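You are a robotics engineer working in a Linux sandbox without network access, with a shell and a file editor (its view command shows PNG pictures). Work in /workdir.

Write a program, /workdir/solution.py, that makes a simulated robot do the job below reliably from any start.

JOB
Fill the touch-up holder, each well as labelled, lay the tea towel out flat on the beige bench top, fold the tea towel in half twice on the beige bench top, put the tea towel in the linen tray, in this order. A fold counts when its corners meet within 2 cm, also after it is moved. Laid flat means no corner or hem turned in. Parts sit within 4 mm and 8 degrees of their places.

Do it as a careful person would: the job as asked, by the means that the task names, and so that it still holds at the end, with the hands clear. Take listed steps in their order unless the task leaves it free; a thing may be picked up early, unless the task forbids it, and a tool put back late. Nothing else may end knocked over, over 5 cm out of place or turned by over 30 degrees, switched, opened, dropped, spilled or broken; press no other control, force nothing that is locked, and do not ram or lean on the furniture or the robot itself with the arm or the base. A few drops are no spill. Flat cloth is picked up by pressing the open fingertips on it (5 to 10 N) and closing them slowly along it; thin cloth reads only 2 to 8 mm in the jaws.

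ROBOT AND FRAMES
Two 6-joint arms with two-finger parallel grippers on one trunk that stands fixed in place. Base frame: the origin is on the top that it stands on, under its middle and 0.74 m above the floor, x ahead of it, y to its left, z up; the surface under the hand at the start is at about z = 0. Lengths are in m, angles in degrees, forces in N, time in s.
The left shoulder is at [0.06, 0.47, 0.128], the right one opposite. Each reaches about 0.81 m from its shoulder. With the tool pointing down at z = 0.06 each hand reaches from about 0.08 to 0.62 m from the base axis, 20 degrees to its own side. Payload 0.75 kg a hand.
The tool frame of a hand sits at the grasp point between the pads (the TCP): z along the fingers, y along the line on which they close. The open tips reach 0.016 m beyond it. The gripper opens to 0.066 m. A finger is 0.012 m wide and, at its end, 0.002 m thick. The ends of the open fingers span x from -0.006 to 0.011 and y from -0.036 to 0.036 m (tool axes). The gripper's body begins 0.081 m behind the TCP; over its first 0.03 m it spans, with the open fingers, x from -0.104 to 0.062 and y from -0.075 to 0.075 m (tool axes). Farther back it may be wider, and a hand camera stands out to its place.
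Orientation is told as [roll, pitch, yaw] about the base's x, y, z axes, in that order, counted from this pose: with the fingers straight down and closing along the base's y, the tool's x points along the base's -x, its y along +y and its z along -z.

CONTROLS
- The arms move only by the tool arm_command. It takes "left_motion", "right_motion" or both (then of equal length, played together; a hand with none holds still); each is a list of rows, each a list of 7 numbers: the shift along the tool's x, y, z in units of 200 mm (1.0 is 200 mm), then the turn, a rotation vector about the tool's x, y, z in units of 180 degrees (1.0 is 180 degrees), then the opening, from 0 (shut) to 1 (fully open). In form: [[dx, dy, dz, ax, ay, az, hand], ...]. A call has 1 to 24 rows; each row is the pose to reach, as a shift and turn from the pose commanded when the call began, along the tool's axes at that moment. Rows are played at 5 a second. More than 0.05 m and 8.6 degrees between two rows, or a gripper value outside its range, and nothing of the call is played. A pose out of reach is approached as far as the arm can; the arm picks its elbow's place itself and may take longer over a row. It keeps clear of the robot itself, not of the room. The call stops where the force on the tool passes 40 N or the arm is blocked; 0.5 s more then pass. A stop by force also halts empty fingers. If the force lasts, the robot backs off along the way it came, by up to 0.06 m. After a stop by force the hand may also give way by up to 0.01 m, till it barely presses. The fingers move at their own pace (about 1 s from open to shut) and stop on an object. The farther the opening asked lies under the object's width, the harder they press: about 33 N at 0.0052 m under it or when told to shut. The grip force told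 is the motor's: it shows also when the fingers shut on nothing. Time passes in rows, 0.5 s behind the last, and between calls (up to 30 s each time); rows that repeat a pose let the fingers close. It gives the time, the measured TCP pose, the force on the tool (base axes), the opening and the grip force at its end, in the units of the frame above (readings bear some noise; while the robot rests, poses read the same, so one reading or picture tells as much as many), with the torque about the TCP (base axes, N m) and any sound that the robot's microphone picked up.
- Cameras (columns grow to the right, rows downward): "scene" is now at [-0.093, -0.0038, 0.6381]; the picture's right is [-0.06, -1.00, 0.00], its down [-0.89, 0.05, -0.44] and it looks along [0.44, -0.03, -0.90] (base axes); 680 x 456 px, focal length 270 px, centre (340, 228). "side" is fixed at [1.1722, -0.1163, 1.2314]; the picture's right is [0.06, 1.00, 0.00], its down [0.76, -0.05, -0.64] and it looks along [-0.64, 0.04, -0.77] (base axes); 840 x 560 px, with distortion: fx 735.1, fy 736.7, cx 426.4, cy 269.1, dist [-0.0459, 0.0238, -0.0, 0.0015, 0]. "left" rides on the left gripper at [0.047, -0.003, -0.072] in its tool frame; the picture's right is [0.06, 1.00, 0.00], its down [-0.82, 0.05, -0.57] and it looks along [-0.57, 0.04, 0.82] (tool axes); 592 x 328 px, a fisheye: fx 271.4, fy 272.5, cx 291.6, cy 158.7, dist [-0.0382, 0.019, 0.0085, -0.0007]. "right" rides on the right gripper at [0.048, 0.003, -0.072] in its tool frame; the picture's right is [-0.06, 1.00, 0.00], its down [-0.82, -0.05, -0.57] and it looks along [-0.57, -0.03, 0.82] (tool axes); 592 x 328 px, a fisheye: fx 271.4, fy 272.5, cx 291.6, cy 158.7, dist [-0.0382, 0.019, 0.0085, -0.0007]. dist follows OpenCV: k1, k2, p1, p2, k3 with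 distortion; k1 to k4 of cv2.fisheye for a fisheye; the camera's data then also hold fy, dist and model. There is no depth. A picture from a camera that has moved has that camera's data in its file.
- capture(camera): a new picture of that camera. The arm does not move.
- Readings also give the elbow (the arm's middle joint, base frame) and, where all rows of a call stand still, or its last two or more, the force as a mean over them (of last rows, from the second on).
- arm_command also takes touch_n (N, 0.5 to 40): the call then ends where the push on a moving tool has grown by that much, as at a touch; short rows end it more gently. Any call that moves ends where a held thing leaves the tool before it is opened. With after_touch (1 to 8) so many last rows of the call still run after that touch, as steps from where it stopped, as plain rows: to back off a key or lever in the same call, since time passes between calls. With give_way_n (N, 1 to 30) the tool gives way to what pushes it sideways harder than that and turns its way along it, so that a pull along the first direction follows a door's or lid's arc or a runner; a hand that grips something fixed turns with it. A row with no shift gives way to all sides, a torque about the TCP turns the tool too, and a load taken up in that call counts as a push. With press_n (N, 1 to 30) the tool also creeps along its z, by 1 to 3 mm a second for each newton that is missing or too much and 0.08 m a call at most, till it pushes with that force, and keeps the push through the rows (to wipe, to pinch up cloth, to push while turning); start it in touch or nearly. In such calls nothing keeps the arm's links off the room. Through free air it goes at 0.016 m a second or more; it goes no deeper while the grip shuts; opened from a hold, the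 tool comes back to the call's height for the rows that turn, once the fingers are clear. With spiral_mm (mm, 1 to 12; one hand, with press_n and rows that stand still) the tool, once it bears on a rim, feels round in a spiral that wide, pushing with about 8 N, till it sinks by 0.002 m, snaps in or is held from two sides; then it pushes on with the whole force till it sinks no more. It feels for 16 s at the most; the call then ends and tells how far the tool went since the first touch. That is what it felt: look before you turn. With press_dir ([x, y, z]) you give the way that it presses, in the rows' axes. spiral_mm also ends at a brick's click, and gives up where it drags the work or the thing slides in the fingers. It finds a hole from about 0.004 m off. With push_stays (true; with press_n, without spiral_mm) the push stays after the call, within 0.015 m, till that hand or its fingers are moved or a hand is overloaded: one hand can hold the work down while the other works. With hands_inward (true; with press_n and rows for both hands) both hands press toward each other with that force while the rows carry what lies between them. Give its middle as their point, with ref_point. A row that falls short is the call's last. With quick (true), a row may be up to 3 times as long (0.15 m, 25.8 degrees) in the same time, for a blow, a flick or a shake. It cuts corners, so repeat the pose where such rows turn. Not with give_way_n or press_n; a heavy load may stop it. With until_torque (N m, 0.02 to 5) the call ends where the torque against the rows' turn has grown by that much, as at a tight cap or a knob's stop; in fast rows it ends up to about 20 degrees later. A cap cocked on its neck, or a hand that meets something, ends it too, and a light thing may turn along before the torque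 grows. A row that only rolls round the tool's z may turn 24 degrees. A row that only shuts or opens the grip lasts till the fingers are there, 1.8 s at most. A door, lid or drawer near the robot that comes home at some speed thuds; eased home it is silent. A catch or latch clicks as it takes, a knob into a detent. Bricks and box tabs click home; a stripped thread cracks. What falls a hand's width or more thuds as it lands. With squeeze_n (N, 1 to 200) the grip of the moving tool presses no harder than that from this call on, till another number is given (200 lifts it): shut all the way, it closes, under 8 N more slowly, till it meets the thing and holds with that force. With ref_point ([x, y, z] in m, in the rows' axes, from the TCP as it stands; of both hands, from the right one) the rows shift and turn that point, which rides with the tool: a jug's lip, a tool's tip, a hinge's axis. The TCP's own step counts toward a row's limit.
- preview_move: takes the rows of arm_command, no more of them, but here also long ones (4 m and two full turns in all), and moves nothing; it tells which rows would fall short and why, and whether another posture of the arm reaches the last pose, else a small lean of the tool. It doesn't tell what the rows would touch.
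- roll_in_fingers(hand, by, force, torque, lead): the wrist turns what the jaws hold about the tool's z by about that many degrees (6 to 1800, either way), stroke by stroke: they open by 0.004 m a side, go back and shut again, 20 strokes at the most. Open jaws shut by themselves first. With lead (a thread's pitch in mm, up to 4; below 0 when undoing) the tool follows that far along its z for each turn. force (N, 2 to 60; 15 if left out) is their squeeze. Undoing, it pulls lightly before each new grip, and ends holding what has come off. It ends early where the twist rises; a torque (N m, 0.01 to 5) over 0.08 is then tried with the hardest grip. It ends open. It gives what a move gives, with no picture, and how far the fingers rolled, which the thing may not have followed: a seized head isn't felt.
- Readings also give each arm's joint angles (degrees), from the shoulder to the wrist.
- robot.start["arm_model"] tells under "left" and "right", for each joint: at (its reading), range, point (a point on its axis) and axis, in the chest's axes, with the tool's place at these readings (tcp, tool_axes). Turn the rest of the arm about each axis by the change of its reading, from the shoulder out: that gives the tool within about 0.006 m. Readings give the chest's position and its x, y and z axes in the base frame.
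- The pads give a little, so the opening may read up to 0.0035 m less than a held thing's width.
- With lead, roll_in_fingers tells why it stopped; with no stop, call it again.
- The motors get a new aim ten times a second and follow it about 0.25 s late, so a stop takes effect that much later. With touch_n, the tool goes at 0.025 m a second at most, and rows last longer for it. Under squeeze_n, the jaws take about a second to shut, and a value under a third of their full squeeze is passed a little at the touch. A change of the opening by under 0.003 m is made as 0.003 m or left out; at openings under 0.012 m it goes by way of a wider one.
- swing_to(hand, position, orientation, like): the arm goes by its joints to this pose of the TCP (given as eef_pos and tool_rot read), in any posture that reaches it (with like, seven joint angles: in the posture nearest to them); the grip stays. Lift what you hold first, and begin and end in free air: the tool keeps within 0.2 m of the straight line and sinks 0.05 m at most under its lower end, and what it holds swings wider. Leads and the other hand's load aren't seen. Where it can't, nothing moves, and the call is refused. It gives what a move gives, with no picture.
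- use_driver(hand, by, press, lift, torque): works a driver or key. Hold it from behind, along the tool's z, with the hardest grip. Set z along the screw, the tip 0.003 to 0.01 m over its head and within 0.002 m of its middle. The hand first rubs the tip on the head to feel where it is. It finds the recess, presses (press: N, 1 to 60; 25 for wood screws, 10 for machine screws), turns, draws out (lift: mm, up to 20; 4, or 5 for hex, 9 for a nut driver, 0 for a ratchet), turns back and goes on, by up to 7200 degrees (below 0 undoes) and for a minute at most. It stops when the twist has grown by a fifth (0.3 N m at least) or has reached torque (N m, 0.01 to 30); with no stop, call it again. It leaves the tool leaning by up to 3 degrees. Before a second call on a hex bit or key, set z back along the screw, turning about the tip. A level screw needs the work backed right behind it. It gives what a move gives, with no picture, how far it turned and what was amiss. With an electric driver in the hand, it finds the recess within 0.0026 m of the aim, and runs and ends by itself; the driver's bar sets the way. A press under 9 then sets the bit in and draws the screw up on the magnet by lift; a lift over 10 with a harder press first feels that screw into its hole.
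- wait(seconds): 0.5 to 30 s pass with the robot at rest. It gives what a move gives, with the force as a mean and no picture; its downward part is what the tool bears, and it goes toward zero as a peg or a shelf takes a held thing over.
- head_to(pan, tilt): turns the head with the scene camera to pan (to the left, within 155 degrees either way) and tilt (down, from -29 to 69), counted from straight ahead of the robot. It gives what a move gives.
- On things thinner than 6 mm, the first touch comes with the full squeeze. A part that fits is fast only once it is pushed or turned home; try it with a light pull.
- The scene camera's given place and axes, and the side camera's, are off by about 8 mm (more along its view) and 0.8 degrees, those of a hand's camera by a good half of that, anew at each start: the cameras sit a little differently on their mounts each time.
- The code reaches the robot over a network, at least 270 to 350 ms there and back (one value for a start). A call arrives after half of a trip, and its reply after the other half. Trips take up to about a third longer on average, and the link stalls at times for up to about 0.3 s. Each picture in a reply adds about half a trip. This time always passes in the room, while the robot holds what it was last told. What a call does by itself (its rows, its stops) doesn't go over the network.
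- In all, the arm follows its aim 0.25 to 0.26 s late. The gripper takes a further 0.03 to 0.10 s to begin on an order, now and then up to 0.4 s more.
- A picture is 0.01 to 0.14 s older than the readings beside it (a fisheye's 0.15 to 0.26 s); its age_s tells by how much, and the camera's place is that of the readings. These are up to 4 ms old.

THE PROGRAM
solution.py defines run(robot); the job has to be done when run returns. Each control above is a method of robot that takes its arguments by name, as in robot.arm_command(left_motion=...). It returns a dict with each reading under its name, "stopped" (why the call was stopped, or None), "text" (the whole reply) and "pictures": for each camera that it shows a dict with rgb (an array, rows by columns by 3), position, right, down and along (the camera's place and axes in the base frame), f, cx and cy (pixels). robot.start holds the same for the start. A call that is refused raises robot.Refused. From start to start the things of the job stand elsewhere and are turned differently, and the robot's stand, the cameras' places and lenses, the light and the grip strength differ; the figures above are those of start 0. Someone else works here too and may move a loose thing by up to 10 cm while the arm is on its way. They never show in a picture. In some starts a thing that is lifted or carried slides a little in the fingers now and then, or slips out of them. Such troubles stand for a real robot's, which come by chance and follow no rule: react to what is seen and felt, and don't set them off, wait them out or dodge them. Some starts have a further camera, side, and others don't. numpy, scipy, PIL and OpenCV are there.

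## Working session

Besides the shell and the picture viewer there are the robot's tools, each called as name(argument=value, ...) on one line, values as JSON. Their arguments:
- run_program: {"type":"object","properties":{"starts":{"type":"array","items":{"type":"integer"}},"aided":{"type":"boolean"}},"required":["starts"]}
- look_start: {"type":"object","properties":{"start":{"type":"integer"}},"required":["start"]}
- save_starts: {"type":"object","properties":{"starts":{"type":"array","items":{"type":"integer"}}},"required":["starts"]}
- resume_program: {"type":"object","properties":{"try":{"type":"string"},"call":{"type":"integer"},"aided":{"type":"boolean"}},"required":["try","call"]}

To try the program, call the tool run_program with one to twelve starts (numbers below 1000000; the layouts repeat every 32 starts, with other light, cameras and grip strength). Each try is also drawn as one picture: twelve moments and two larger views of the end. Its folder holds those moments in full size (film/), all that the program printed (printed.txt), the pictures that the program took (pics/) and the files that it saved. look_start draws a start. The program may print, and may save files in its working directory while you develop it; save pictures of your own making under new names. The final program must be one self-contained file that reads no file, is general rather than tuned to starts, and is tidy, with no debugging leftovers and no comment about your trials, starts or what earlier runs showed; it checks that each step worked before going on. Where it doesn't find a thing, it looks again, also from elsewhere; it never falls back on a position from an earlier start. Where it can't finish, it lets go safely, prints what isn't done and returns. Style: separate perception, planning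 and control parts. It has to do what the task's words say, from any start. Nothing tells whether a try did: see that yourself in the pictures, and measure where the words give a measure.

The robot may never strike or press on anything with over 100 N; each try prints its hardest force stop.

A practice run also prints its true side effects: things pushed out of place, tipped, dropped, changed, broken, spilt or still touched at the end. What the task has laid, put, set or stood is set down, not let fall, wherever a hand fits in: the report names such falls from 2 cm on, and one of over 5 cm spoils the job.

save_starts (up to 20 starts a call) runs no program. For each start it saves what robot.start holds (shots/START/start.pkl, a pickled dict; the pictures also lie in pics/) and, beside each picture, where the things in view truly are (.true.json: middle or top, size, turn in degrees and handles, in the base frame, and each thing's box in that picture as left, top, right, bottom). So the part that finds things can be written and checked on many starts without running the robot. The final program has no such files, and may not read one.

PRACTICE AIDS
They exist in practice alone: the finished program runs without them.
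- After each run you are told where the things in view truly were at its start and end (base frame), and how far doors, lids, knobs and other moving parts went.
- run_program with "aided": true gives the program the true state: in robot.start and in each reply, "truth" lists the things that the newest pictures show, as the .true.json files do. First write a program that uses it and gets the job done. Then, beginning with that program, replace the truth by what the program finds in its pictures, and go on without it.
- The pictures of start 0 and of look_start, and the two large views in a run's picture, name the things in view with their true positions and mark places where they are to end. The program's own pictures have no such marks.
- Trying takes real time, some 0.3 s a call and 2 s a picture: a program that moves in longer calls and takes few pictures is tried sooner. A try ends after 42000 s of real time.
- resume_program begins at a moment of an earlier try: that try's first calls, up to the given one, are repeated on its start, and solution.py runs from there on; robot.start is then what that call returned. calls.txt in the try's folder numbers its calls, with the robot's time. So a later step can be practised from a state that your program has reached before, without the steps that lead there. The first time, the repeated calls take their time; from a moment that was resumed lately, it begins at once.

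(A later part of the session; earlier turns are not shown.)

```bash
cd /workdir/dev && python3 rel.py '089*' | cut -c1-200 | tail -70
```

```text
089_start35
   345 28 far  L2 z39 (  9  -5)-> 63  | R1 z33 (  6  -4)-> 36 
   394 45 near L3 z44 (  7 -24)-> 42  | R0 z43 (-15 -42)->  8*
   435 28 far  L2 z38 (  9  -4)-> 67  | R1 z32 (  9  -6)-> 49 
089_start42
   325 28 far  L2 z32 ( 17 -12)-> 60  | R1 z34 ( 26  20)-> 48 
   375 45 near L3 z45 ( 14 -19)-> 46  | R0 z41 (  1 -18)-> 58 
   424 28 far  L2 z32 (  5   3)-> 66  | R1 z33 ( 14 -11)-> 70 
089_start44
   338 28 far  L3 z37 (  4  10)-> 32* | R0 z34 (  4   1)-> 59 
   394 45 near L2 z45 (  1  -7)-> 67  | R1 z41 (  9 -20)-> 44 
   445 28 far  L3 z37 ( 17 -15)-> 58  | R0 z33 ( 10 -11)-> 45 
   500 45 near L2 z46 (  3 -14)-> 76  | R1 z42 (  6 -16)-> 52 
089_start45
   338 28 far  L3 z38 (  6 -25)-> 49  | R0 z32 (  9   0)-> 61 
   383 45 near L2 z43 ( 10 -24)-> 72  | R1 z39 (  7  -9)-> 55 
   463 28 far  L3 z33 (  3 -17)-> 57  | R0 z32 ( 17 -15)-> 69 
089_start46
   440 28 far  L2 z27 (  4  -8)-> 67  | R1 z28 ( 12   7)-> 53 
   491 45 near L3 z44 (  3 -22)-> 51  | R0 z42 ( -5 -21)-> 55 
   537 28 far  L2 z28 ( 11  -5)-> 60  | R1 z28 ( 18 -10)-> 64 
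089_start47
   376 28 far  L2 z37 (  4  -2)-> 63  | R1 z35 ( 14 -10)-> 51 
   422 45 near L3 z45 ( 38 -17)-> 72  | R0 z41 (  4   1)-> -1*
   470 28 far  L2 z39 ( 15 -17)-> 65  | R1 z32 ( -1 -12)-> 39 
   520 45 near L3 z44 (  7 -22)-> 26* | R0 z41 ( 10 -18)-> 66 
   574 28 far  L2 z37 (  3 -17)-> 64  | R1 z34 ( 12 -12)-> 61 
089_start48
   360 28 far  L2 z37 (  2 -20)-> 53  | R1 z33 (  9  -5)-> 31*
   403 45 near L3 z47 ( 20 -12)-> 60  | R0 z40 ( 24 -12)-> 32*
   451 28 far  L2 z37 (  3 -10)-> 70  | R1 z34 (  5  -6)-> 42 
089_start49
   339 28 far  L3 z36 ( 11 -17)-> 40  | R0 z33 ( 12  -6)-> 61 
   381 45 near L2 z45 (  8 -38)-> 47  | R1 z41 (  5 -14)-> 31*
   424 28 far  L3 z34 ( 31 -12)-> 58  | R0 z32 ( 11 -16)-> 75 
089_start50
   345 28 far  L3 z37 ( -2   2)-> 33* | R0 z34 ( 14 -10)-> 20*
   389 45 near L2 z45 ( -9 -23)-> 18* | R1 z41 (  8 -11)-> 54 
089_start51
   343 28 near L3 z44 (  6 -22)-> 50  | R1 z41 (  5  -6)-> 29*
   391 45 far  L3 z39 (  3 -15)-> 42  | R0 z37 (  1 -15)-> 48 
   434 28 near L2 z46 ( 20 -44)-> 65  | R1 z40 ( 15  -7)-> 48 
   483 45 far  L3 z38 (  8 -24)-> 43  | R0 z38 ( -1  -4)-> 59 
089_start57
   356 28 near L3 z45 (  3 -15)-> 30* | R1 z43 (  4 -15)-> 41 
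   399 45 far  L3 z40 ( 17  -7)-> 60  | R0 z38 ( 10 -15)-> 66 
089_start60
   346 28 far  L3 z39 (  5 -12)-> 60  | R0 z34 (  4   1)-> 51 
   394 45 far  L3 z37 ( -7  25)-> 48  | R0 z38 (  4  -5)-> 67 
   438 28 near L2 z45 (  3  -7)-> 72  | R1 z40 (  9 -19)-> 50 
   516 45 far  L3 z37 (  3 -14)-> 47  | R0 z38 (  4  -5)-> 67 
   571 28 near L2 z45 (  6  -8)-> 74  | R1 z42 (  8 -14)-> 63 
('28', False, 'L') 5 good 4 | clean holds 4 good 3
('28', False, 'R') 5 good 4 | clean holds 5 good 4
('28', True, 'L') 19 good 17 | clean holds 13 good 13
('28', True, 'R') 19 good 17 | clean holds 13 good 11
('45', False, 'L') 11 good 9 | clean holds 8 good 6
('45', False, 'R') 11 good 7 | clean holds 9 good 7
('45', True, 'L') 5 good 5 | clean holds 3 good 3
('45', True, 'R') 5 good 5 | clean holds 4 good 4
```

```bash
cd /workdir/dev && python3 t91.py '089*' | cut -c1-220 | tail -30; python3 t91.py '088*' | cut -c1-220 | tail -30; cd .. ; grep -n "SECOND_FOLD\|FIRST_FOLD" src/*.py runs/088_start35/solution.py 2>/dev/null | head; ls runs | grep 088
```

```text
 089_start35 516 top-bot near [ 1. -3.] far [-3. -2.] len 422 [438. 145.] shortfall 10 4.3 gap 0.048 L 1 3.0 [3.8 4.2] -0.63/-0.34/10 R 1 -0.5 SHUT [0.0042, 0.0067]
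 089_start42 502 top-bot near [ 1. -3.] far [ 0. -2.] len 416 [435. 148.] shortfall 16 2.3 gap 0.048 L 2 1.0 [-0.7  2.2] -0.17/-0.06/10 R 1 -2.8 SHUT [0.0066, 0.0043]
 089_start44 582 top-bot near [ 6. -3.] far [ 2. -1.] len 420 [437. 147.] shortfall 10 -0.3 gap 0.048 L 3 -0.7 [-4.5  1. ] -0.08/0.31/8 R 1 -1.0 SHUT [0.0038, 0.0032]
 089_start45 547 top-bot near [ 4. -5.] far [0. 0.] len 422 [435. 146.] shortfall 10 1.7 gap 0.048 L 1 0.7 [1.8 2.8] -0.13/0.07/9 R 2 -0.2 SHUT [0.0024, 0.0036]
 089_start47 687 top-bot near [-3. -2.] far [-6. -2.] len 416 [442. 149.] shortfall 17 1.4 gap 0.048 L 1 2.0 [2.3 3.8] -0.18/0.07/9 R 1 -1.5 SHUT [0.0027, 0.0034]
 089_start49 505 top-bot near [ 1. -2.] far [-2.  1.] len 415 [437. 152.] shortfall 10 0.2 gap 0.048 L 2 -1.3 [-5.   0.1] 0.23/-0.13/5 R 3 0.5 SHUT [0.0029, 0.0027]
 089_start51 564 top-bot near [ 4. -8.] far [-5. -3.] len 410 [441. 153.] shortfall 19 -0.7 gap 0.048 L 4 -2.0 [-6.6 -1.6] 0.42/0.04/8 R 2 2.5 SHUT [0.0037, 0.0034]
 089_start57 498 top-bot near [ 3. -6.] far [-3. -3.] len 412 [428. 151.] shortfall 13 1.3 gap 0.048 L 2 1.0 [-3.3  4.3] 0.29/-0.08/7 R 1 -2.0 SHUT [0.0024, 0.0027]
 089_start60 651 top-bot near [ 7. -4.] far [ 2. -3.] len 420 [437. 147.] shortfall 10 2.2 gap 0.048 L 1 2.7 [0.3 1.8] 0.10/0.02/7 R 1 -1.5 SHUT [0.0027, 0.0032]

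 088_start33 576 top-bot near [ 3. -2.] far [ 0. -1.] len 426 [438. 145.] shortfall 11 2.9 gap 0.048 L 3 0.7 [-5.6  0.4] 0.36/-0.05/9 R 2 0.0 SHUT [0.0025, 0.0037]
 088_start33 647 top-bot near [6. 1.] far [-1. -1.] len 399 [413. 152.] shortfall 13 7.6 gap 0.048 L 1 1.0 [4.6 4. ] -0.28/0.39/9 R 1 -1.0 SHUT [0.005, 0.0047]
 088_start36 513 top-bot near [ 0. -2.] far [1. 2.] len 420 [434. 147.] shortfall 11 1.6 gap 0.048 L 3 0.7 [3.1 3.5] -0.43/0.18/7 R 1 -1.0 SHUT [0.0047, 0.0034]
 088_start37 449 top-bot near [ 3. -1.] far [-5. -2.] len 424 [441. 147.] shortfall 9 3.6 gap 0.048 L 3 0.0 [-10.8   0.3] 0.14/0.46/11 R 3 -3.0 SHUT [0.0034, 0.0043]
 088_start38 615 top-bot near [4. 0.] far [-1. -3.] len 415 [436. 149.] shortfall 14 1.5 gap 0.048 L 2 0.5 [-3.   1.8] 0.13/-0.30/8 R 1 -1.3 SHUT [0.0049, 0.0034]
 088_start39 651 top-bot near [ 5. -3.] far [-1. -4.] len 417 [432. 147.] shortfall 11 1.9 gap 0.048 L 2 -0.5 [-4.2  0.2] 0.06/-0.22/9 R 4 0.7 SHUT [0.0048, 0.0036]
 088_start41 617 top-bot near [-6.  2.] far [-7. -2.] len 420 [436. 149.] shortfall 8 4.0 gap 0.048 L 4 1.5 [-12.2   0.3] 0.01/0.21/10 R 1 -2.5 SHUT [0.0024, 0.0036]
 088_start41 683 top-bot near [-3.  2.] far [-10.  -0.] len 426 [439. 149.] shortfall 14 3.2 gap 0.048 L 4 1.0 [-12.3  -0.2] 0.31/-0.27/8 R 2 0.3 SHUT [0.0028, 0.0028]
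src/31_plan_towel.py:273:FIRST_FOLD = Fold(hang=0.127, insets=(0.016, 0.016), gap=0.050, off_line=0.0045, tolerance=0.0025, lead=0.0,
src/31_plan_towel.py:275:SECOND_FOLD = Fold(hang=0.197, insets=(0.018, 0.012), gap=0.048, off_line=0.001, tolerance=0.002, lead=0.012,
src/31_plan_towel.py:289:    course += [(0.35, 0.07, 15)] * (fold is FIRST_FOLD)
src/31_plan_towel.py:296:    if fold is FIRST_FOLD:
src/31_plan_towel.py:361:    nose, hang, way = tip_of(start)[:2], SECOND_FOLD.hang, -tray.R[:2, 0]
src/52_towel.py:363:        if missed or (fold is FIRST_FOLD and max(map(self.watch.halves_differ, arms, inwards)) > 0.018):
src/52_towel.py:517:        plan = self.folding.plan(FIRST_FOLD, *ends) if lies_flat(tips) else None
src/52_towel.py:524:            self.folding.fold(FIRST_FOLD, plan)
src/52_towel.py:535:        plan = slab and self.folding.plan(SECOND_FOLD, slab.place(0, 1), slab.place(0, -1))
src/52_towel.py:541:            self.folding.fold(SECOND_FOLD, plan)
088_start32
088_start33
088_start34
088_start36
088_start37
088_start38
088_start39
088_start40
088_start41
088_start43
088_start52
088_start54
```

```bash
cd /workdir && cat src/52_towel.py
```

```text
# ======================================================================================
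# The job: keeping the towel and the tray in sight
# ======================================================================================

STRIP_SIZE, STRIP_TOLERANCE = np.array([[0.436, 0.147], [0.010, 0.009]])
PACKET_SIZE, PACKET_TOLERANCE = np.array([[0.217, 0.153], [0.009, 0.012]])
SPREAD_IN_TRAY = np.array([0.013, 0.005])
FOLD_PRESS = 7
TIP_DISTANCE = 0.2
LEFTWARD, FORWARD = np.array([0.0, 1.0]), np.array([1.0, 0.0])
def corners(): return np.array(DEV.get('truth', {}).get('tea towel', {}).get('own_corners', np.zeros((4, 3))))  # dev
def tell(name):  # dev
    if 'truth' not in DEV or 'tea towel' not in DEV['truth']: return log(name)  # dev
    c = corners(); D = length(c[:, None] - c) * 1000; t = DEV['truth']['tea towel']  # dev
    log(name, 'TRUE', (c * 1000).round().astype(int).tolist(), '01 %.0f 32 %.0f 03 %.0f 12 %.0f 02 %.0f 13 %.0f' % (D[0, 1], D[3, 2], D[0, 3], D[1, 2], D[0, 2], D[1, 3]), 'open', t['lies_open'], 'top', t['top_z'])  # dev
def off(p): c = corners(); i = length(c[:, :2] - p[:2]).argmin(); return 'corner %d off %s z %.0f' % (i, ((p[:2] - c[i, :2]) * 1000).round(), c[i, 2] * 1000)  # dev
def side_shot(rig, name):  # dev
    if 'truth' not in DEV or DEV.get('noside'): return  # dev
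    try: show(name + '_side', rig.capture('side').rgb[60:500, 130:680])  # dev
    except Trouble: DEV['noside'] = True; rig.capture('scene')  # dev
    tell(name)  # dev


class Watch:
    """Takes the pictures in which the towel and the tray are found."""

    BENCH = Chart((0.0, -0.72), (0.66, 0.52), 0.002)

    def __init__(self, rig, stock, hands):
        self.rig, self.stock, self.hands = rig, stock, hands
        self.tray_error = np.zeros(3)

    def without_holder(self, view):
        block(view, holder_parts(self.stock.holder), margin=4)
        self.stock.hide_seated(view)
        return view

    def survey(self):
        """The towel from the head camera, after noting where the holder and the tray now are."""
        for pan in (0.0, -12.0, 12.0):
            if pan:
                self.rig.call("head_to", pan=pan, tilt=HEAD_TILT_DEGREES)
            view = self.rig.overview(bare_bench=False)
            self.stock.survey(view)
            self.note_tray(view)
            cloth = Cloth(self.without_holder(view), self.BENCH)
            dump('survey', dict(view=view_state(view), colour=view.colour.astype(np.float16), truth=corners()))  # dev
            if self.hands.room and cloth.area > 0.01:
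                return cloth
        raise Trouble("the towel or the tray was not found")

    def note_tray(self, view):
        tray = find_tray(view, self.stock.bench)
        if tray is not None:
            self.set_tray(moved(tray, -self.tray_error))

    def set_tray(self, tray):
        self.hands.room = Room(self.stock.arms, self.stock.holder, tray, self.stock.bench[0])

    def measure_tray(self, arm):
        """Finds the tray with a hand's camera, which is more exact than the head's."""
        rough = self.hands.room.tray
        view = self.view_from(arm, at(rough.p, TRAY_HEIGHT), heading(rough.R[:, 1]), 0.36)
        tray = find_tray(view, self.stock.bench, rough.p[:2], 0.03)
        if tray is not None:
            log('  tray by hand', ((tray.p - rough.p) * 1000).round(), 'true', DEV.get('truth', {}).get('tray', {}).get('top'), tray.p)  # dev
            self.tray_error = self.tray_error + rough.p - tray.p
            self.set_tray(tray)

    def view_from(self, arm, point, yaw, distance):
        """A picture of a point from above, with the hand at a yaw or half a turn from it."""
        pose = plan_look(arm.kinematics, self.hands.room, point, yaw, distance)
        if pose is None:
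            raise Trouble(f"the {arm.side} hand cannot get a view")
        self.hands.go_to(arm, pose, FULL_GAP)
        return self.view_here(arm)

    def view_here(self, arm):
        return self.without_holder(self.rig.look(arm, bare_bench=False))

    def tip_closely(self, arm, tip, yaw):
        """A tip of the towel as a hand's camera shows it."""
        view = self.view_from(arm, at(tip.p, 0.0), yaw, TIP_DISTANCE)
        cloth = Cloth(view, Chart.around(tip.p, 0.1, 0.001))
        seen = cloth.tip_near(tip.p, -tip.inward, 0.035) or cloth.tip_near(tip.p, -tip.inward, 0.06)
        show('tip_' + arm.side, draw_cloth(cloth, [seen] if seen else [], marks=[tip.p] + list(corners())))  # dev
        if seen is None or seen.angle > 2.9:
            raise Trouble("the towel's corner is not where it was")
        log('  tip', arm.side, seen.p, 'angle %.0f' % np.degrees(seen.angle), off(seen.p), 'head', off(tip.p))  # dev
        return seen

    def drape_from(self, arm, top, height, aside, pause):
        self.hands.go_to(arm, plan_level_look(arm.kinematics, self.hands.room, at(top, height), aside), FULL_GAP)
        if pause:
            self.rig.call("wait", seconds=pause)
        drape = Drape(self.without_holder(self.rig.glance(arm, bare_bench=False)), top)
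        if not len(drape.rays):
            raise Trouble("the hanging towel does not show")
        return drape

    def dangle(self, arm, top):
        """The lowest corner of the towel under a point once it has stopped swinging, seen from its height; or None."""
        def plausible(dangle):
            return length((dangle.tip - top)[:2]) < 0.13 and 0.15 < top[2] - dangle.tip[2] < 0.54

        height, drapes, found = 0.22, [], []
        for count, aside in enumerate((-0.06, 0.06, -0.04, 0.02, -0.09, 0.09)):
            drape = self.drape_from(arm, top, height, aside, pause=0 if count else 4)
            log('   drape eye', drape.eye, 'height %.3f true %.3f' % (drape.height(), corners()[:, 2].min()))  # dev
            if -0.016 < drape.height() - drape.eye[2] < 0.036:
                found += filter(plausible, (lowest_corner(other, drape) for other in drapes
                                            if length((other.eye - drape.eye)[:2]) > 0.055))
                drapes.append(drape)
            best = min(found, key=lambda dangle: dangle.doubt, default=None)
            if best and best.doubt < 0.004 + 0.004 * count:
                log('  LOWEST', best.tip, 'doubt %.0f' % (best.doubt * 1000), 'slant', ((best.middle - best.tip) * 1000).round(), 'true', (min(corners() - best.tip, key=length) * 1000).round(), 'heights', corners()[:, 2])  # dev
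                return best
            height = np.clip(height + min(each.height() for each in [drape] + drapes) - drape.eye[2] - 0.01, 0.17, 0.54)
        return None

    def corners_of(self, slab):
        """The corners of the open towel, in the slab's order, as the hand on that side sees them; blunt if missing."""
        tips = {}
        for arm, end in zip(self.rig.arms, (1, -1)):
            inward = -end * slab.along
            view = self.view_from(arm, at(slab.place(end, 0) + 0.05 * inward, 0.0), heading(inward), 0.25)
            for side in (1, -1):
                place = slab.place(end, side)
                cloth = Cloth(view, Chart.around(place, 0.1, 0.001))
                diagonal = unit(inward - side * left_of(slab.along))
                tips[end, side] = cloth.corner_near(place, diagonal) or Tip(place, diagonal, np.pi)
                tip = tips[end, side]  # dev
                show('corner%d%d' % (end, side), draw_cloth(cloth, [tip], marks=corners())); log('  corner', end, side, off(tip.p), 'angle %.0f' % np.degrees(tip.angle))  # dev
        return [tips[shares] for shares in CORNER_SHARES]

    def from_above(self, arm, slab, distance, z):
        """A folded piece in one picture of a hand's camera."""
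        view = self.view_from(arm, at(slab.centre, z), heading(left_of(slab.along)), distance)
        dump('above', dict(view=view_state(view), colour=view.colour.astype(np.float16), z=z, slab=tuple(slab), truth=corners()))  # dev
        return Cloth(view, Chart.around(slab.centre, slab.size[0] / 2 + 0.05, 0.001), z)

    def line_at(self, arm, place, inward):
        """Where the plaid's white line nearest to a place meets the hem under a hovering hand, if it shows."""
        cloth = Cloth(self.view_here(arm), Chart.around(place, 0.08, 0.0005))
        found = cloth.line_at_hem(place, inward)
        show('line_' + arm.side, draw_cloth(cloth, marks=[place] + ([] if found is None else [found])))  # dev
        log('  line', arm.side, None if found is None else (np.array([(found - place) @ left_of(inward), (found - place) @ inward]) * 1000).round(1))  # dev
        if cloth.distance_to(np.array([place + 0.02 * inward]))[0] > 0.005:
            raise Trouble("the towel is not where it was")
        return found if found is not None and length(found - place) < 0.02 else place

    def beside_line(self, arm, inward):
        """How far left of the nearest white line the middle of two pressing fingertips is, looking inward; or None."""
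        tip = arm.tip
        cloth = Cloth(self.view_here(arm), Chart.around(tip[:2], 0.07, 0.0005), tip[2])
        found = cloth.white_line(tip[:2], inward, (-0.01, 0.04))
        show('astride_' + arm.side, draw_cloth(cloth, marks=[tip] + ([found[0], found[0] + 0.04 * found[1]] if found else []))); dump('astride', dict(view=view_state(DEV['view']), colour=DEV['view'].colour.astype(np.float16), tip=tip, inward=inward, truth=corners()))  # dev
        return found and (tip[:2] - found[0]) @ left_of(found[1])

    def halves_differ(self, arm, inward):
        """By how much the towel reaches farther to one side of a pinch in a short hem than to the other."""
        cloth = Cloth(self.view_here(arm), Chart.around(arm.tip[:2], 0.18, 0.0015))
        reaches = [cloth.reach(arm.tip[:2], side * left_of(inward), inward) for side in (1, -1)]
        show('halves_' + arm.side, draw_cloth(cloth, marks=[arm.tip, *corners()])); log('  HALVES', arm.side, reaches); dump('halves', dict(view=view_state(DEV['view']), colour=DEV['view'].colour.astype(np.float16), tip=arm.tip, inward=inward, truth=corners()))  # dev
        return 0.0 if None in reaches else abs(reaches[0] - reaches[1])


# ======================================================================================
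# The job: laying the towel flat
# ======================================================================================

Pinch = namedtuple("Pinch", "inset gap press")


class Spreading:
    """Opens the crumpled towel and lays it out by a long hem."""

    EAR_PINCHES = [Pinch(0.030, 0.050, 7), Pinch(0.036, 0.058, 8), Pinch(0.042, 0.064, 9)]
    CORNER_PINCHES = [Pinch(0.035, 0.050, 6), Pinch(0.039, 0.058, 7.5), Pinch(0.044, 0.064, 9)]

    def __init__(self, rig, hands, watch):
        self.rig, self.hands, self.watch = rig, hands, watch
        self.openings = self.lays = 0
        self.took_far = False

    def advance(self, cloth, hems):
        """Lays the towel out anew by the best of these hems while that still helps, or else opens it up.

        A pleat stays in the hem that was held, so the other hem is preferred.
        """
        repeat = 0.015 if cloth.area > 0.11 else 0.1
        hems = sorted(filter(self.can_take, hems), key=lambda hem: hem.fault + repeat * (hem.far == self.took_far))
        log('  hems', [(round(h.fault, 3), 1 if h.far else -1, off(h.left.p), off(h.right.p)) for h in hems])  # dev
        if hems and self.lays < (6 if cloth.area > 0.095 else 3):
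            self.lays += 1
            self.lay_out(hems[0])
        else:
            self.lays, self.took_far = 0, False
            self.open_up(cloth)

    def lay_out(self, hem):
        """Takes a long hem by its corners, lifts it till the towel hangs free, and lays that down the same side up."""
        hands, self.took_far = self.hands, hem.far
        for arm, tip in zip(self.rig.arms, (hem.left, hem.right)):
            self.take(arm, tip, exactly=True)
        hands.carry_pair(plan_hem_lift(hands.room, hands.both(), hem.far), speed=0.15, rest=2)
        hands.pull_taut(0.005, 0.42, ease=0.005)
        side_shot(self.rig, 'hem')  # dev
        if hem.far:
            self.lay_down(plan_lay_away(hands.room, hands.both()))
        else:
            self.draw_onto_bench(np.array([0.2, hands.room.lane]))
        DEV['n'] += 1; DEV['leans'] = [(45, 38, 30, 20), (28, 20)][(DEV['n'] + int(hands.room.far_edge * 1e5)) % 2]; log('RELEASE', DEV['leans'][0])  # dev
        away = FORWARD if hem.far else -FORWARD
        hands.spill_corners({arm: plan_release(hands.room, Hand(arm.kinematics, arm.pose), unit(away + side * LEFTWARD))
                             for arm, side in zip(self.rig.arms, (1, -1))})

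    def draw_onto_bench(self, end):
        hands = self.hands
        hands.carry_pair(plan_overhang(hands.room, hands.both()), speed=0.15, rest=3)
        self.lay_down(plan_draw(hands.room, hands.both(), end))

    def lay_down(self, routes):
        self.hands.lay(dict(zip(self.rig.arms, routes)))
        side_shot(self.rig, 'laid')  # dev

    # Taking hold

    def pinch_pose(self, arm, tip, pinch, exactly):
        """Exactly: closing along the corner's middle line, which leaves it flat; else across the tip."""
        across, slack = (tip.inward, 30) if exactly else (left_of(tip.inward), 90)
        spot = at(tip.p + pinch.inset * tip.inward, 0.0)
        return plan_pinch(arm.kinematics, self.hands.room, spot, across, pinch.gap, slack,
                          self.hands.hand(self.rig.other(arm)))

    def can_take(self, hem):
        return all(self.pinch_pose(arm, tip, self.CORNER_PINCHES[0], True)
                   for arm, tip in zip(self.rig.arms, (hem.left, hem.right)))

    def take(self, arm, tip, exactly):
        """Pinches the towel at a tip, deeper and harder at each try."""
        hands = self.hands
        for pinch in self.CORNER_PINCHES if exactly else self.EAR_PINCHES:
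            pose = self.pinch_pose(arm, tip, pinch, exactly)
            if pose and plan_look(arm.kinematics, hands.room, at(tip.p, 0.0), yaw_of(pose.R), TIP_DISTANCE):
                tip = self.watch.tip_closely(arm, tip, yaw_of(pose.R))
                pose = self.pinch_pose(arm, tip, pinch, exactly)
            if pose is None:
                raise Trouble("the towel's corner is out of reach")
            hands.go_to(arm, moved(pose, HOVER * UP), pinch.gap)
            hands.touch(arm, pose)
            if exactly:
                hands.level(arm, pinch.press)
            hands.shut([arm], pinch.press)
            hands.rise([arm], 0.03)
            log('  TAKE', arm.side, pinch, 'gap', arm.gap, 'lean %.0f' % np.degrees(np.arccos(-pose.R[2, 2])))  # dev
            if arm.gap > EMPTY_GAP:
                return
        raise Trouble("the towel's corner could not be pinched")

    # Opening up

    def open_up(self, cloth):
        """Passes the hanging towel from hand to hand by its lowest corner, and lays it down by a diagonal."""
        hands = self.hands
        arm, tip = self.first_tip(cloth)
        self.take(arm, tip, exactly=False)
< truncated lines 270-288 >
...                                        if self.pinch_pose(arm, tip, self.EAR_PINCHES[0], False)), 1)
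        if not options:
            raise Trouble("no corner of the towel is within reach")
        self.openings += 1
        return options[(self.openings - 1) % len(options) % 3]

    def take_lowest(self, holder):
        """Lets the towel hang from one hand and takes its lowest corner with the other; returns the length between."""
        hands, taker = self.hands, self.rig.other(holder)
        hands.carry({holder: plan_hoist(hands.hand(holder))}, speed=0.2)
        for _ in range(4):
            dangle = self.watch.dangle(taker, holder.tip)
            hands.check_carried([holder], None)
            side_shot(self.rig, 'hang')  # dev
            if dangle and hands.catch(taker, dangle):
                side_shot(self.rig, 'caught'); log('  CAUGHT', taker.side, taker.gap, 'span %.3f' % length(holder.tip - taker.pose.p), 'corner in tool', (min(corners() - taker.pose.p, key=length) @ taker.pose.R * 1000).round(), 'holder', (length(corners() - holder.tip) * 1000).round())  # dev
                return length(holder.tip - taker.pose.p)
            log('  MISSED')  # dev
            hands.carry({holder: [tool_at(tip_of(holder.aim), holder.aim.R @ about_z(0.8))]}, speed=0.2)
        raise Trouble("the hanging towel's corner could not be taken")

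    def drop_end(self, arm):
        """One of the two raised hands lets go and makes way."""
        self.rig.grip([arm], FULL_GAP, rows=4)
        self.rig.move(arm, moved(arm.aim, at(-0.08 * arm.kinematics.mirror * LEFTWARD, 0.02)), speed=0.1)


# ======================================================================================
# The job: folding the towel and putting it in the tray
# ======================================================================================

class Folding:
    """Folds by lifting the fold's line, so that the two halves hang together, and laying them down."""

    def __init__(self, rig, hands, watch):
        self.rig, self.hands, self.watch = rig, hands, watch
        self.rumpled = False
        self.rejections = 0

    def plan(self, fold, *ends):
        return plan_fold([arm.kinematics for arm in self.rig.arms], self.hands.room, fold, np.array(ends))

    def press_astride(self, arm, goal, inward, offset, tolerance):
        """Presses the open fingers down at a pose, and anew till their middle is by an offset left of the white line.

        Each touch drags the line along a little, which the next one allows for.
        """
        aside, pose, lines = at(left_of(inward), 0.0), goal, []
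        for allowed in tolerance * np.array([1.0, 1.0, 1.2, 1.6, np.inf]):
            self.hands.touch(arm, pose)
            self.hands.level(arm, FOLD_PRESS)
            beside, astray = self.watch.beside_line(arm, inward), arm.tip - tip_of(goal)
            miss = astray @ aside if beside is None else beside - offset
            log('  ASTRIDE', arm.side, beside and round(beside * 1000, 1), 'want %.1f' % (offset * 1000), 'by joints', (astray @ np.column_stack([aside, at(inward, 0)]) * 1000).round(1))  # dev
            if abs(miss) < allowed:
                return
            lines.append(astray @ aside - miss)
            drag = np.clip(lines[-1] - lines[-2:][0], -0.003, 0.003)
            pose = moved(pose, (0.8 * drag - miss) * aside - 0.5 * (astray[:2] @ inward) * at(inward, 0.0))
            self.hands.rise([arm], HOVER)

    def pinch_line(self, fold, plan):
        """Pinches both ends of a fold's line together, so that the halves slide up to it squarely."""
        hands, arms, inwards = self.hands, self.rig.arms, unit(plan.ends[::-1] - plan.ends)
        for arm, pose in zip(arms, plan.pinches):
            hands.go_to(arm, moved(pose, HOVER * UP), fold.gap)
        line = [self.watch.line_at(*each) for each in zip(arms, plan.ends, inwards)]
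        offset = np.clip((plan.ends - line).mean(axis=0) @ left_of(inwards[0]), -fold.off_line, fold.off_line)
        log('  CENTRE beside line %.1f' % ((plan.ends - line).mean(axis=0) @ left_of(inwards[0]) * 1000), 'gap', fold.gap)  # dev
        for arm, pose, end, inward, side in zip(arms, plan.pinches, plan.ends, inwards, (1, -1)):
            place = self.watch.line_at(arm, end, inward) + side * offset * left_of(inward)
            self.press_astride(arm, moved(pose, at(place - end, 0.0)), inward, side * offset, fold.tolerance)
        hands.shut(arms, FOLD_PRESS, fold.lead)
        log('  SHUT', [arm.gap for arm in arms]); side_shot(self.rig, 'pinched')  # dev
        missed = any(arm.gap < least_gap for arm, least_gap in zip(arms, fold.least_gaps))
        if missed or (fold is FIRST_FOLD and max(map(self.watch.halves_differ, arms, inwards)) > 0.018):
            self.rig.grip(arms, fold.gap, rows=12, press_n=FOLD_PRESS)
            hands.rise(arms, 0.05)
            self.rumpled = True
            raise Trouble("the fold's line was not pinched evenly and through all layers")
        pinched = {arm: arm.pose for arm in arms}
        hands.rise(arms, HOVER)
        return pinched

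    def fold(self, fold, plan):
        def routes(frames):
            return {arm: [compose(frame, hold) for frame in frames] for arm, hold in holds.items()}

        hands, arms = self.hands, self.rig.arms
        pinched = self.pinch_line(fold, plan)
        middle = np.mean([tip_of(pose)[:2] for pose in pinched.values()], axis=0)
        holds = {arm: relative(Pose(at(middle, plan.base.p[2]), plan.base.R), pinched[arm]) for arm in arms}
        hands.carry(routes(plan.lift), 0.1, rest=3)
        hands.pull_taut(0.003, length(plan.ends[0] - plan.ends[1]) + 0.01)
        side_shot(self.rig, 'fold_hang'); log('   tips', [a.tip for a in arms], 'from left tip', (length(corners() - arms[0].tip) * 1000).round())  # dev
        holds = {arm: relative(plan.lift[-1], arm.aim) for arm in arms}
        hands.carry(routes(plan.overhang), 0.1, rest=3)
        side_shot(self.rig, 'fold_out'); log('   tips', [a.tip for a in arms])  # dev
        hands.lay(routes(plan.lay))
        side_shot(self.rig, 'fold_down')  # dev
        for arm in arms:
            hands.slip_off(arm, 0.03 * at(unit((arm.tip - self.rig.other(arm).tip)[:2]), 0.0))

    def turn_strip(self, slab):
        """Slides the once-folded towel to where the second fold is made, and draws it to its full length."""
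        now, goal = slab.facing(LEFTWARD - FORWARD).pose(), place_for_second_fold(self.hands.room)
        contacts = {self.rig.left: np.array([0.15, -0.02]), self.rig.right: np.array([-0.16, -0.03])}
        stretch = 0.03 + max(STRIP_SIZE[0] - slab.size[0], 0.0) / 0.31
        self.hands.slide({arm: plan_slide(arm.kinematics, now, goal, contact, stretch)
                          for arm, contact in contacts.items()}, 2)
        self.rumpled = False

    def judge(self, slab, size, tolerance):
        """The slab if it has this size, or else None; each rejection allows more for the camera's own error."""
        if (np.abs(slab.size - size) < tolerance + 0.002 * self.rejections).all():
            return slab
        log('REJECT')  # dev
        self.rejections += 1
        return None

    def inspect_strip(self, rough):
        """The once-folded towel's outline if its halves lie on each other, or else None."""
        cloth = self.watch.from_above(self.rig.left, rough, 0.28, 0.005)
        if cloth.area < 0.02:
            return None
        slab = cloth.slab().facing(FORWARD)
        show('strip', draw_cloth(cloth, slab=slab, marks=corners())); tell('strip'); log('  size', (slab.size * 1000).round(), 'shortfall %.0f' % (slab.shortfall * 1000), 'turn %.1f' % np.degrees(wrap(heading(slab.along), np.pi)), slab.centre)  # dev
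        return self.judge(slab, STRIP_SIZE, STRIP_TOLERANCE)

    def inspect_packet(self, rough, in_tray):
        """The twice-folded towel's outline if its layers lie on each other, or else None."""
        cloth = self.watch.from_above(self.rig.right, rough, 0.30, in_tray * TRAY_FLOOR + 0.008)
        if cloth.area < 0.01:
            return None
        slab = cloth.slab().facing(FORWARD)
        show('packet', draw_cloth(cloth, slab=slab, marks=corners())); tell('packet'); log('  size', (slab.size * 1000).round(), 'shortfall %.0f' % (slab.shortfall * 1000), 'turn %.1f' % np.degrees(heading(slab.along)), slab.centre)  # dev
        return self.judge(slab, PACKET_SIZE + in_tray * SPREAD_IN_TRAY, PACKET_TOLERANCE + in_tray * 0.004)

    def put_in_tray(self, slab):
        """Scoops the packet up by its fold and lays it in the tray, or first slides it to where that can be done."""
        hands, arm = self.hands, self.rig.right
        outward = -slab.along
        scoop = plan_scoop(arm.kinematics, hands.room, slab.place(-1, 0) + 0.005 * left_of(slab.along), outward)
        if scoop is None:
            goal = flat_pose((0.27 + PACKET_SIZE[0] / 2, hands.room.lane - 0.06), heading(slab.along))
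            hands.slide({arm: plan_slide(arm.kinematics, slab.pose(), goal, np.zeros(2))}, 3)
            return
        self.watch.measure_tray(arm)
        hands.scoop(arm, scoop)
        log('  scooped', arm.gap)  # dev
        if arm.gap < 0.003:
            hands.slip_off(arm)
            raise Trouble("the folded towel was not taken by all its layers")
        hold = hands.hand(arm)._replace(pose=arm.pose)
        hands.carry({arm: in_steps([arm.aim] + plan_carry(hold, hands.room.tray, outward)[0])}, 0.1, rest=3)
        side_shot(self.rig, 'carry')  # dev
        self.watch.note_tray(self.rig.overview(bare_bench=False))
        _, beyond, lay = plan_carry(hold, hands.room.tray, outward)
        hands.carry({arm: in_steps([arm.aim, beyond])}, 0.12, rest=4)
        hands.lay({arm: lay})
        side_shot(self.rig, 'in_tray')  # dev
        hands.slip_off(arm)


# ======================================================================================
# The job as a whole
# ======================================================================================

TOWEL_STEPS = ["laying the towel flat and folding it", "folding the towel again", "putting the towel in the tray"]


class TowelJob:
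    """Looks how far the towel has got, takes the next step, and starts over if the folds are spoilt."""

    STEPS = 45

    def __init__(self, rig, stock):
        self.rig, self.hands = rig, ClothHands(rig)
        self.watch = Watch(rig, stock, self.hands)
        self.spreading = Spreading(rig, self.hands, self.watch)
        self.folding = Folding(rig, self.hands, self.watch)
        self.folds = self.second_tries = 0

    def run(self):
        for _ in range(self.STEPS):
            if DEV['t'] > DEV.get('cap', 1e9) + 300 * self.folds: raise Trouble('cap')  # dev
            try:
                done = self.step(self.watch.survey())
                self.hands.park(*self.rig.arms)
                if done:
                    return
            except Trouble as trouble:
                log('TROUBLE', trouble); side_shot(self.rig, 'trouble')  # dev
                self.withdraw()
        raise Trouble("no tries are left")

    def undone(self):
        return TOWEL_STEPS[self.folds:]

    def withdraw(self):
        """Lets go of the towel and takes the hands to the sides."""
        if self.hands.room:
            with contextlib.suppress(Trouble):
                self.hands.give_up_hold()
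            with contextlib.suppress(Trouble):
                self.hands.park(*self.rig.arms)

    def step(self, cloth):
        """Takes one step; true if the job is found done."""
        slab = cloth.slab()
        show('survey', draw_cloth(cloth, cloth.tips(), slab)); tell('STEP folds %d' % self.folds); log('  head size', (slab.size * 1000).round(), 'shortfall %.0f' % (slab.shortfall * 1000), 'area %.3f' % cloth.area, slab.centre, 'lane %.3f' % self.hands.room.lane)  # dev
        if (np.abs(slab.size - [TOWEL_SIZE, STRIP_SIZE, PACKET_SIZE][self.folds]) > 0.035).any():
            self.folds = 0
            self.spreading.advance(cloth, long_hems(cloth))
        elif self.folds == 0:
            self.fold_if_flat(cloth, slab)
        elif self.folds == 1:
            self.fold_again(slab)
        else:
            return self.stow(slab)
        return False

    def fold_if_flat(self, cloth, rough):
        hems = long_hems(cloth)
        if abs(rough.along[1]) < 0.9 or (rough.shortfall > 0.045 and len({hem.far for hem in hems}) == 2):
            return self.spreading.advance(cloth, hems)
        near_left, near_right, far_right, far_left = tips = self.watch.corners_of(rough.facing(LEFTWARD))
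        tell('inspect')  # dev
        ends = (near_left.p + far_left.p) / 2, (near_right.p + far_right.p) / 2
        plan = self.folding.plan(FIRST_FOLD, *ends) if lies_flat(tips) else None
        if plan is None:
            self.hands.park(*self.rig.arms)
            hems += [hem_between(left, right, rough.centre, -1.0) for left, right in (tips[:2], tips[:1:-1])
                     if max(left.angle, right.angle) < np.pi]
            self.spreading.advance(cloth, hems)
        else:
            self.folding.fold(FIRST_FOLD, plan)
            self.folds, self.second_tries = 1, 0

    def fold_again(self, rough):
        if self.second_tries == 3:
            self.folds = 0
            return
        if abs(rough.along[0]) < 0.97 or self.folding.rumpled:
            return self.folding.turn_strip(rough)
        self.second_tries += 1
        slab = self.folding.inspect_strip(rough)
        plan = slab and self.folding.plan(SECOND_FOLD, slab.place(0, 1), slab.place(0, -1))
        if slab is None:
            self.folds = 0
        elif plan is None:
            self.folding.turn_strip(slab)
        else:
            self.folding.fold(SECOND_FOLD, plan)
            self.folds = 2

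    def stow(self, rough):
        in_tray = self.hands.room.in_tray(rough.centre)
        slab = self.folding.inspect_packet(rough, in_tray)
        if slab is None or (in_tray and not self.hands.room.in_tray(slab.corners()).all()):
            self.folds = 0
        elif in_tray:
            return True
        else:
            self.folding.put_in_tray(slab)
        return False


def run(robot):
    rig, stage = Rig(robot), None
    try:
        stage = Filling(rig, *set_up(rig))
        dump('cal', dict(arms=[(a.kinematics.joint_errors, tuple(a.mount)) for a in rig.arms], head_mount=tuple(rig.head_mount), holder=tuple(stage.stock.holder), bench=stage.stock.bench))  # dev
        stage.run()
        log('FILLED')  # dev
        stage = TowelJob(rig, stage.stock)
        stage.run()
        log('DONE'); side_shot(rig, 'end')  # dev
        print("Done: the holder is filled, and the towel lies folded twice in the tray.")
    except Trouble as trouble:
        if stage:
            stage.withdraw()
        undone = stage.undone() if stage else ["filling the holder"] + TOWEL_STEPS
        print(f"Stopped, as {trouble}. Not done: {', '.join(undone)}.")
```

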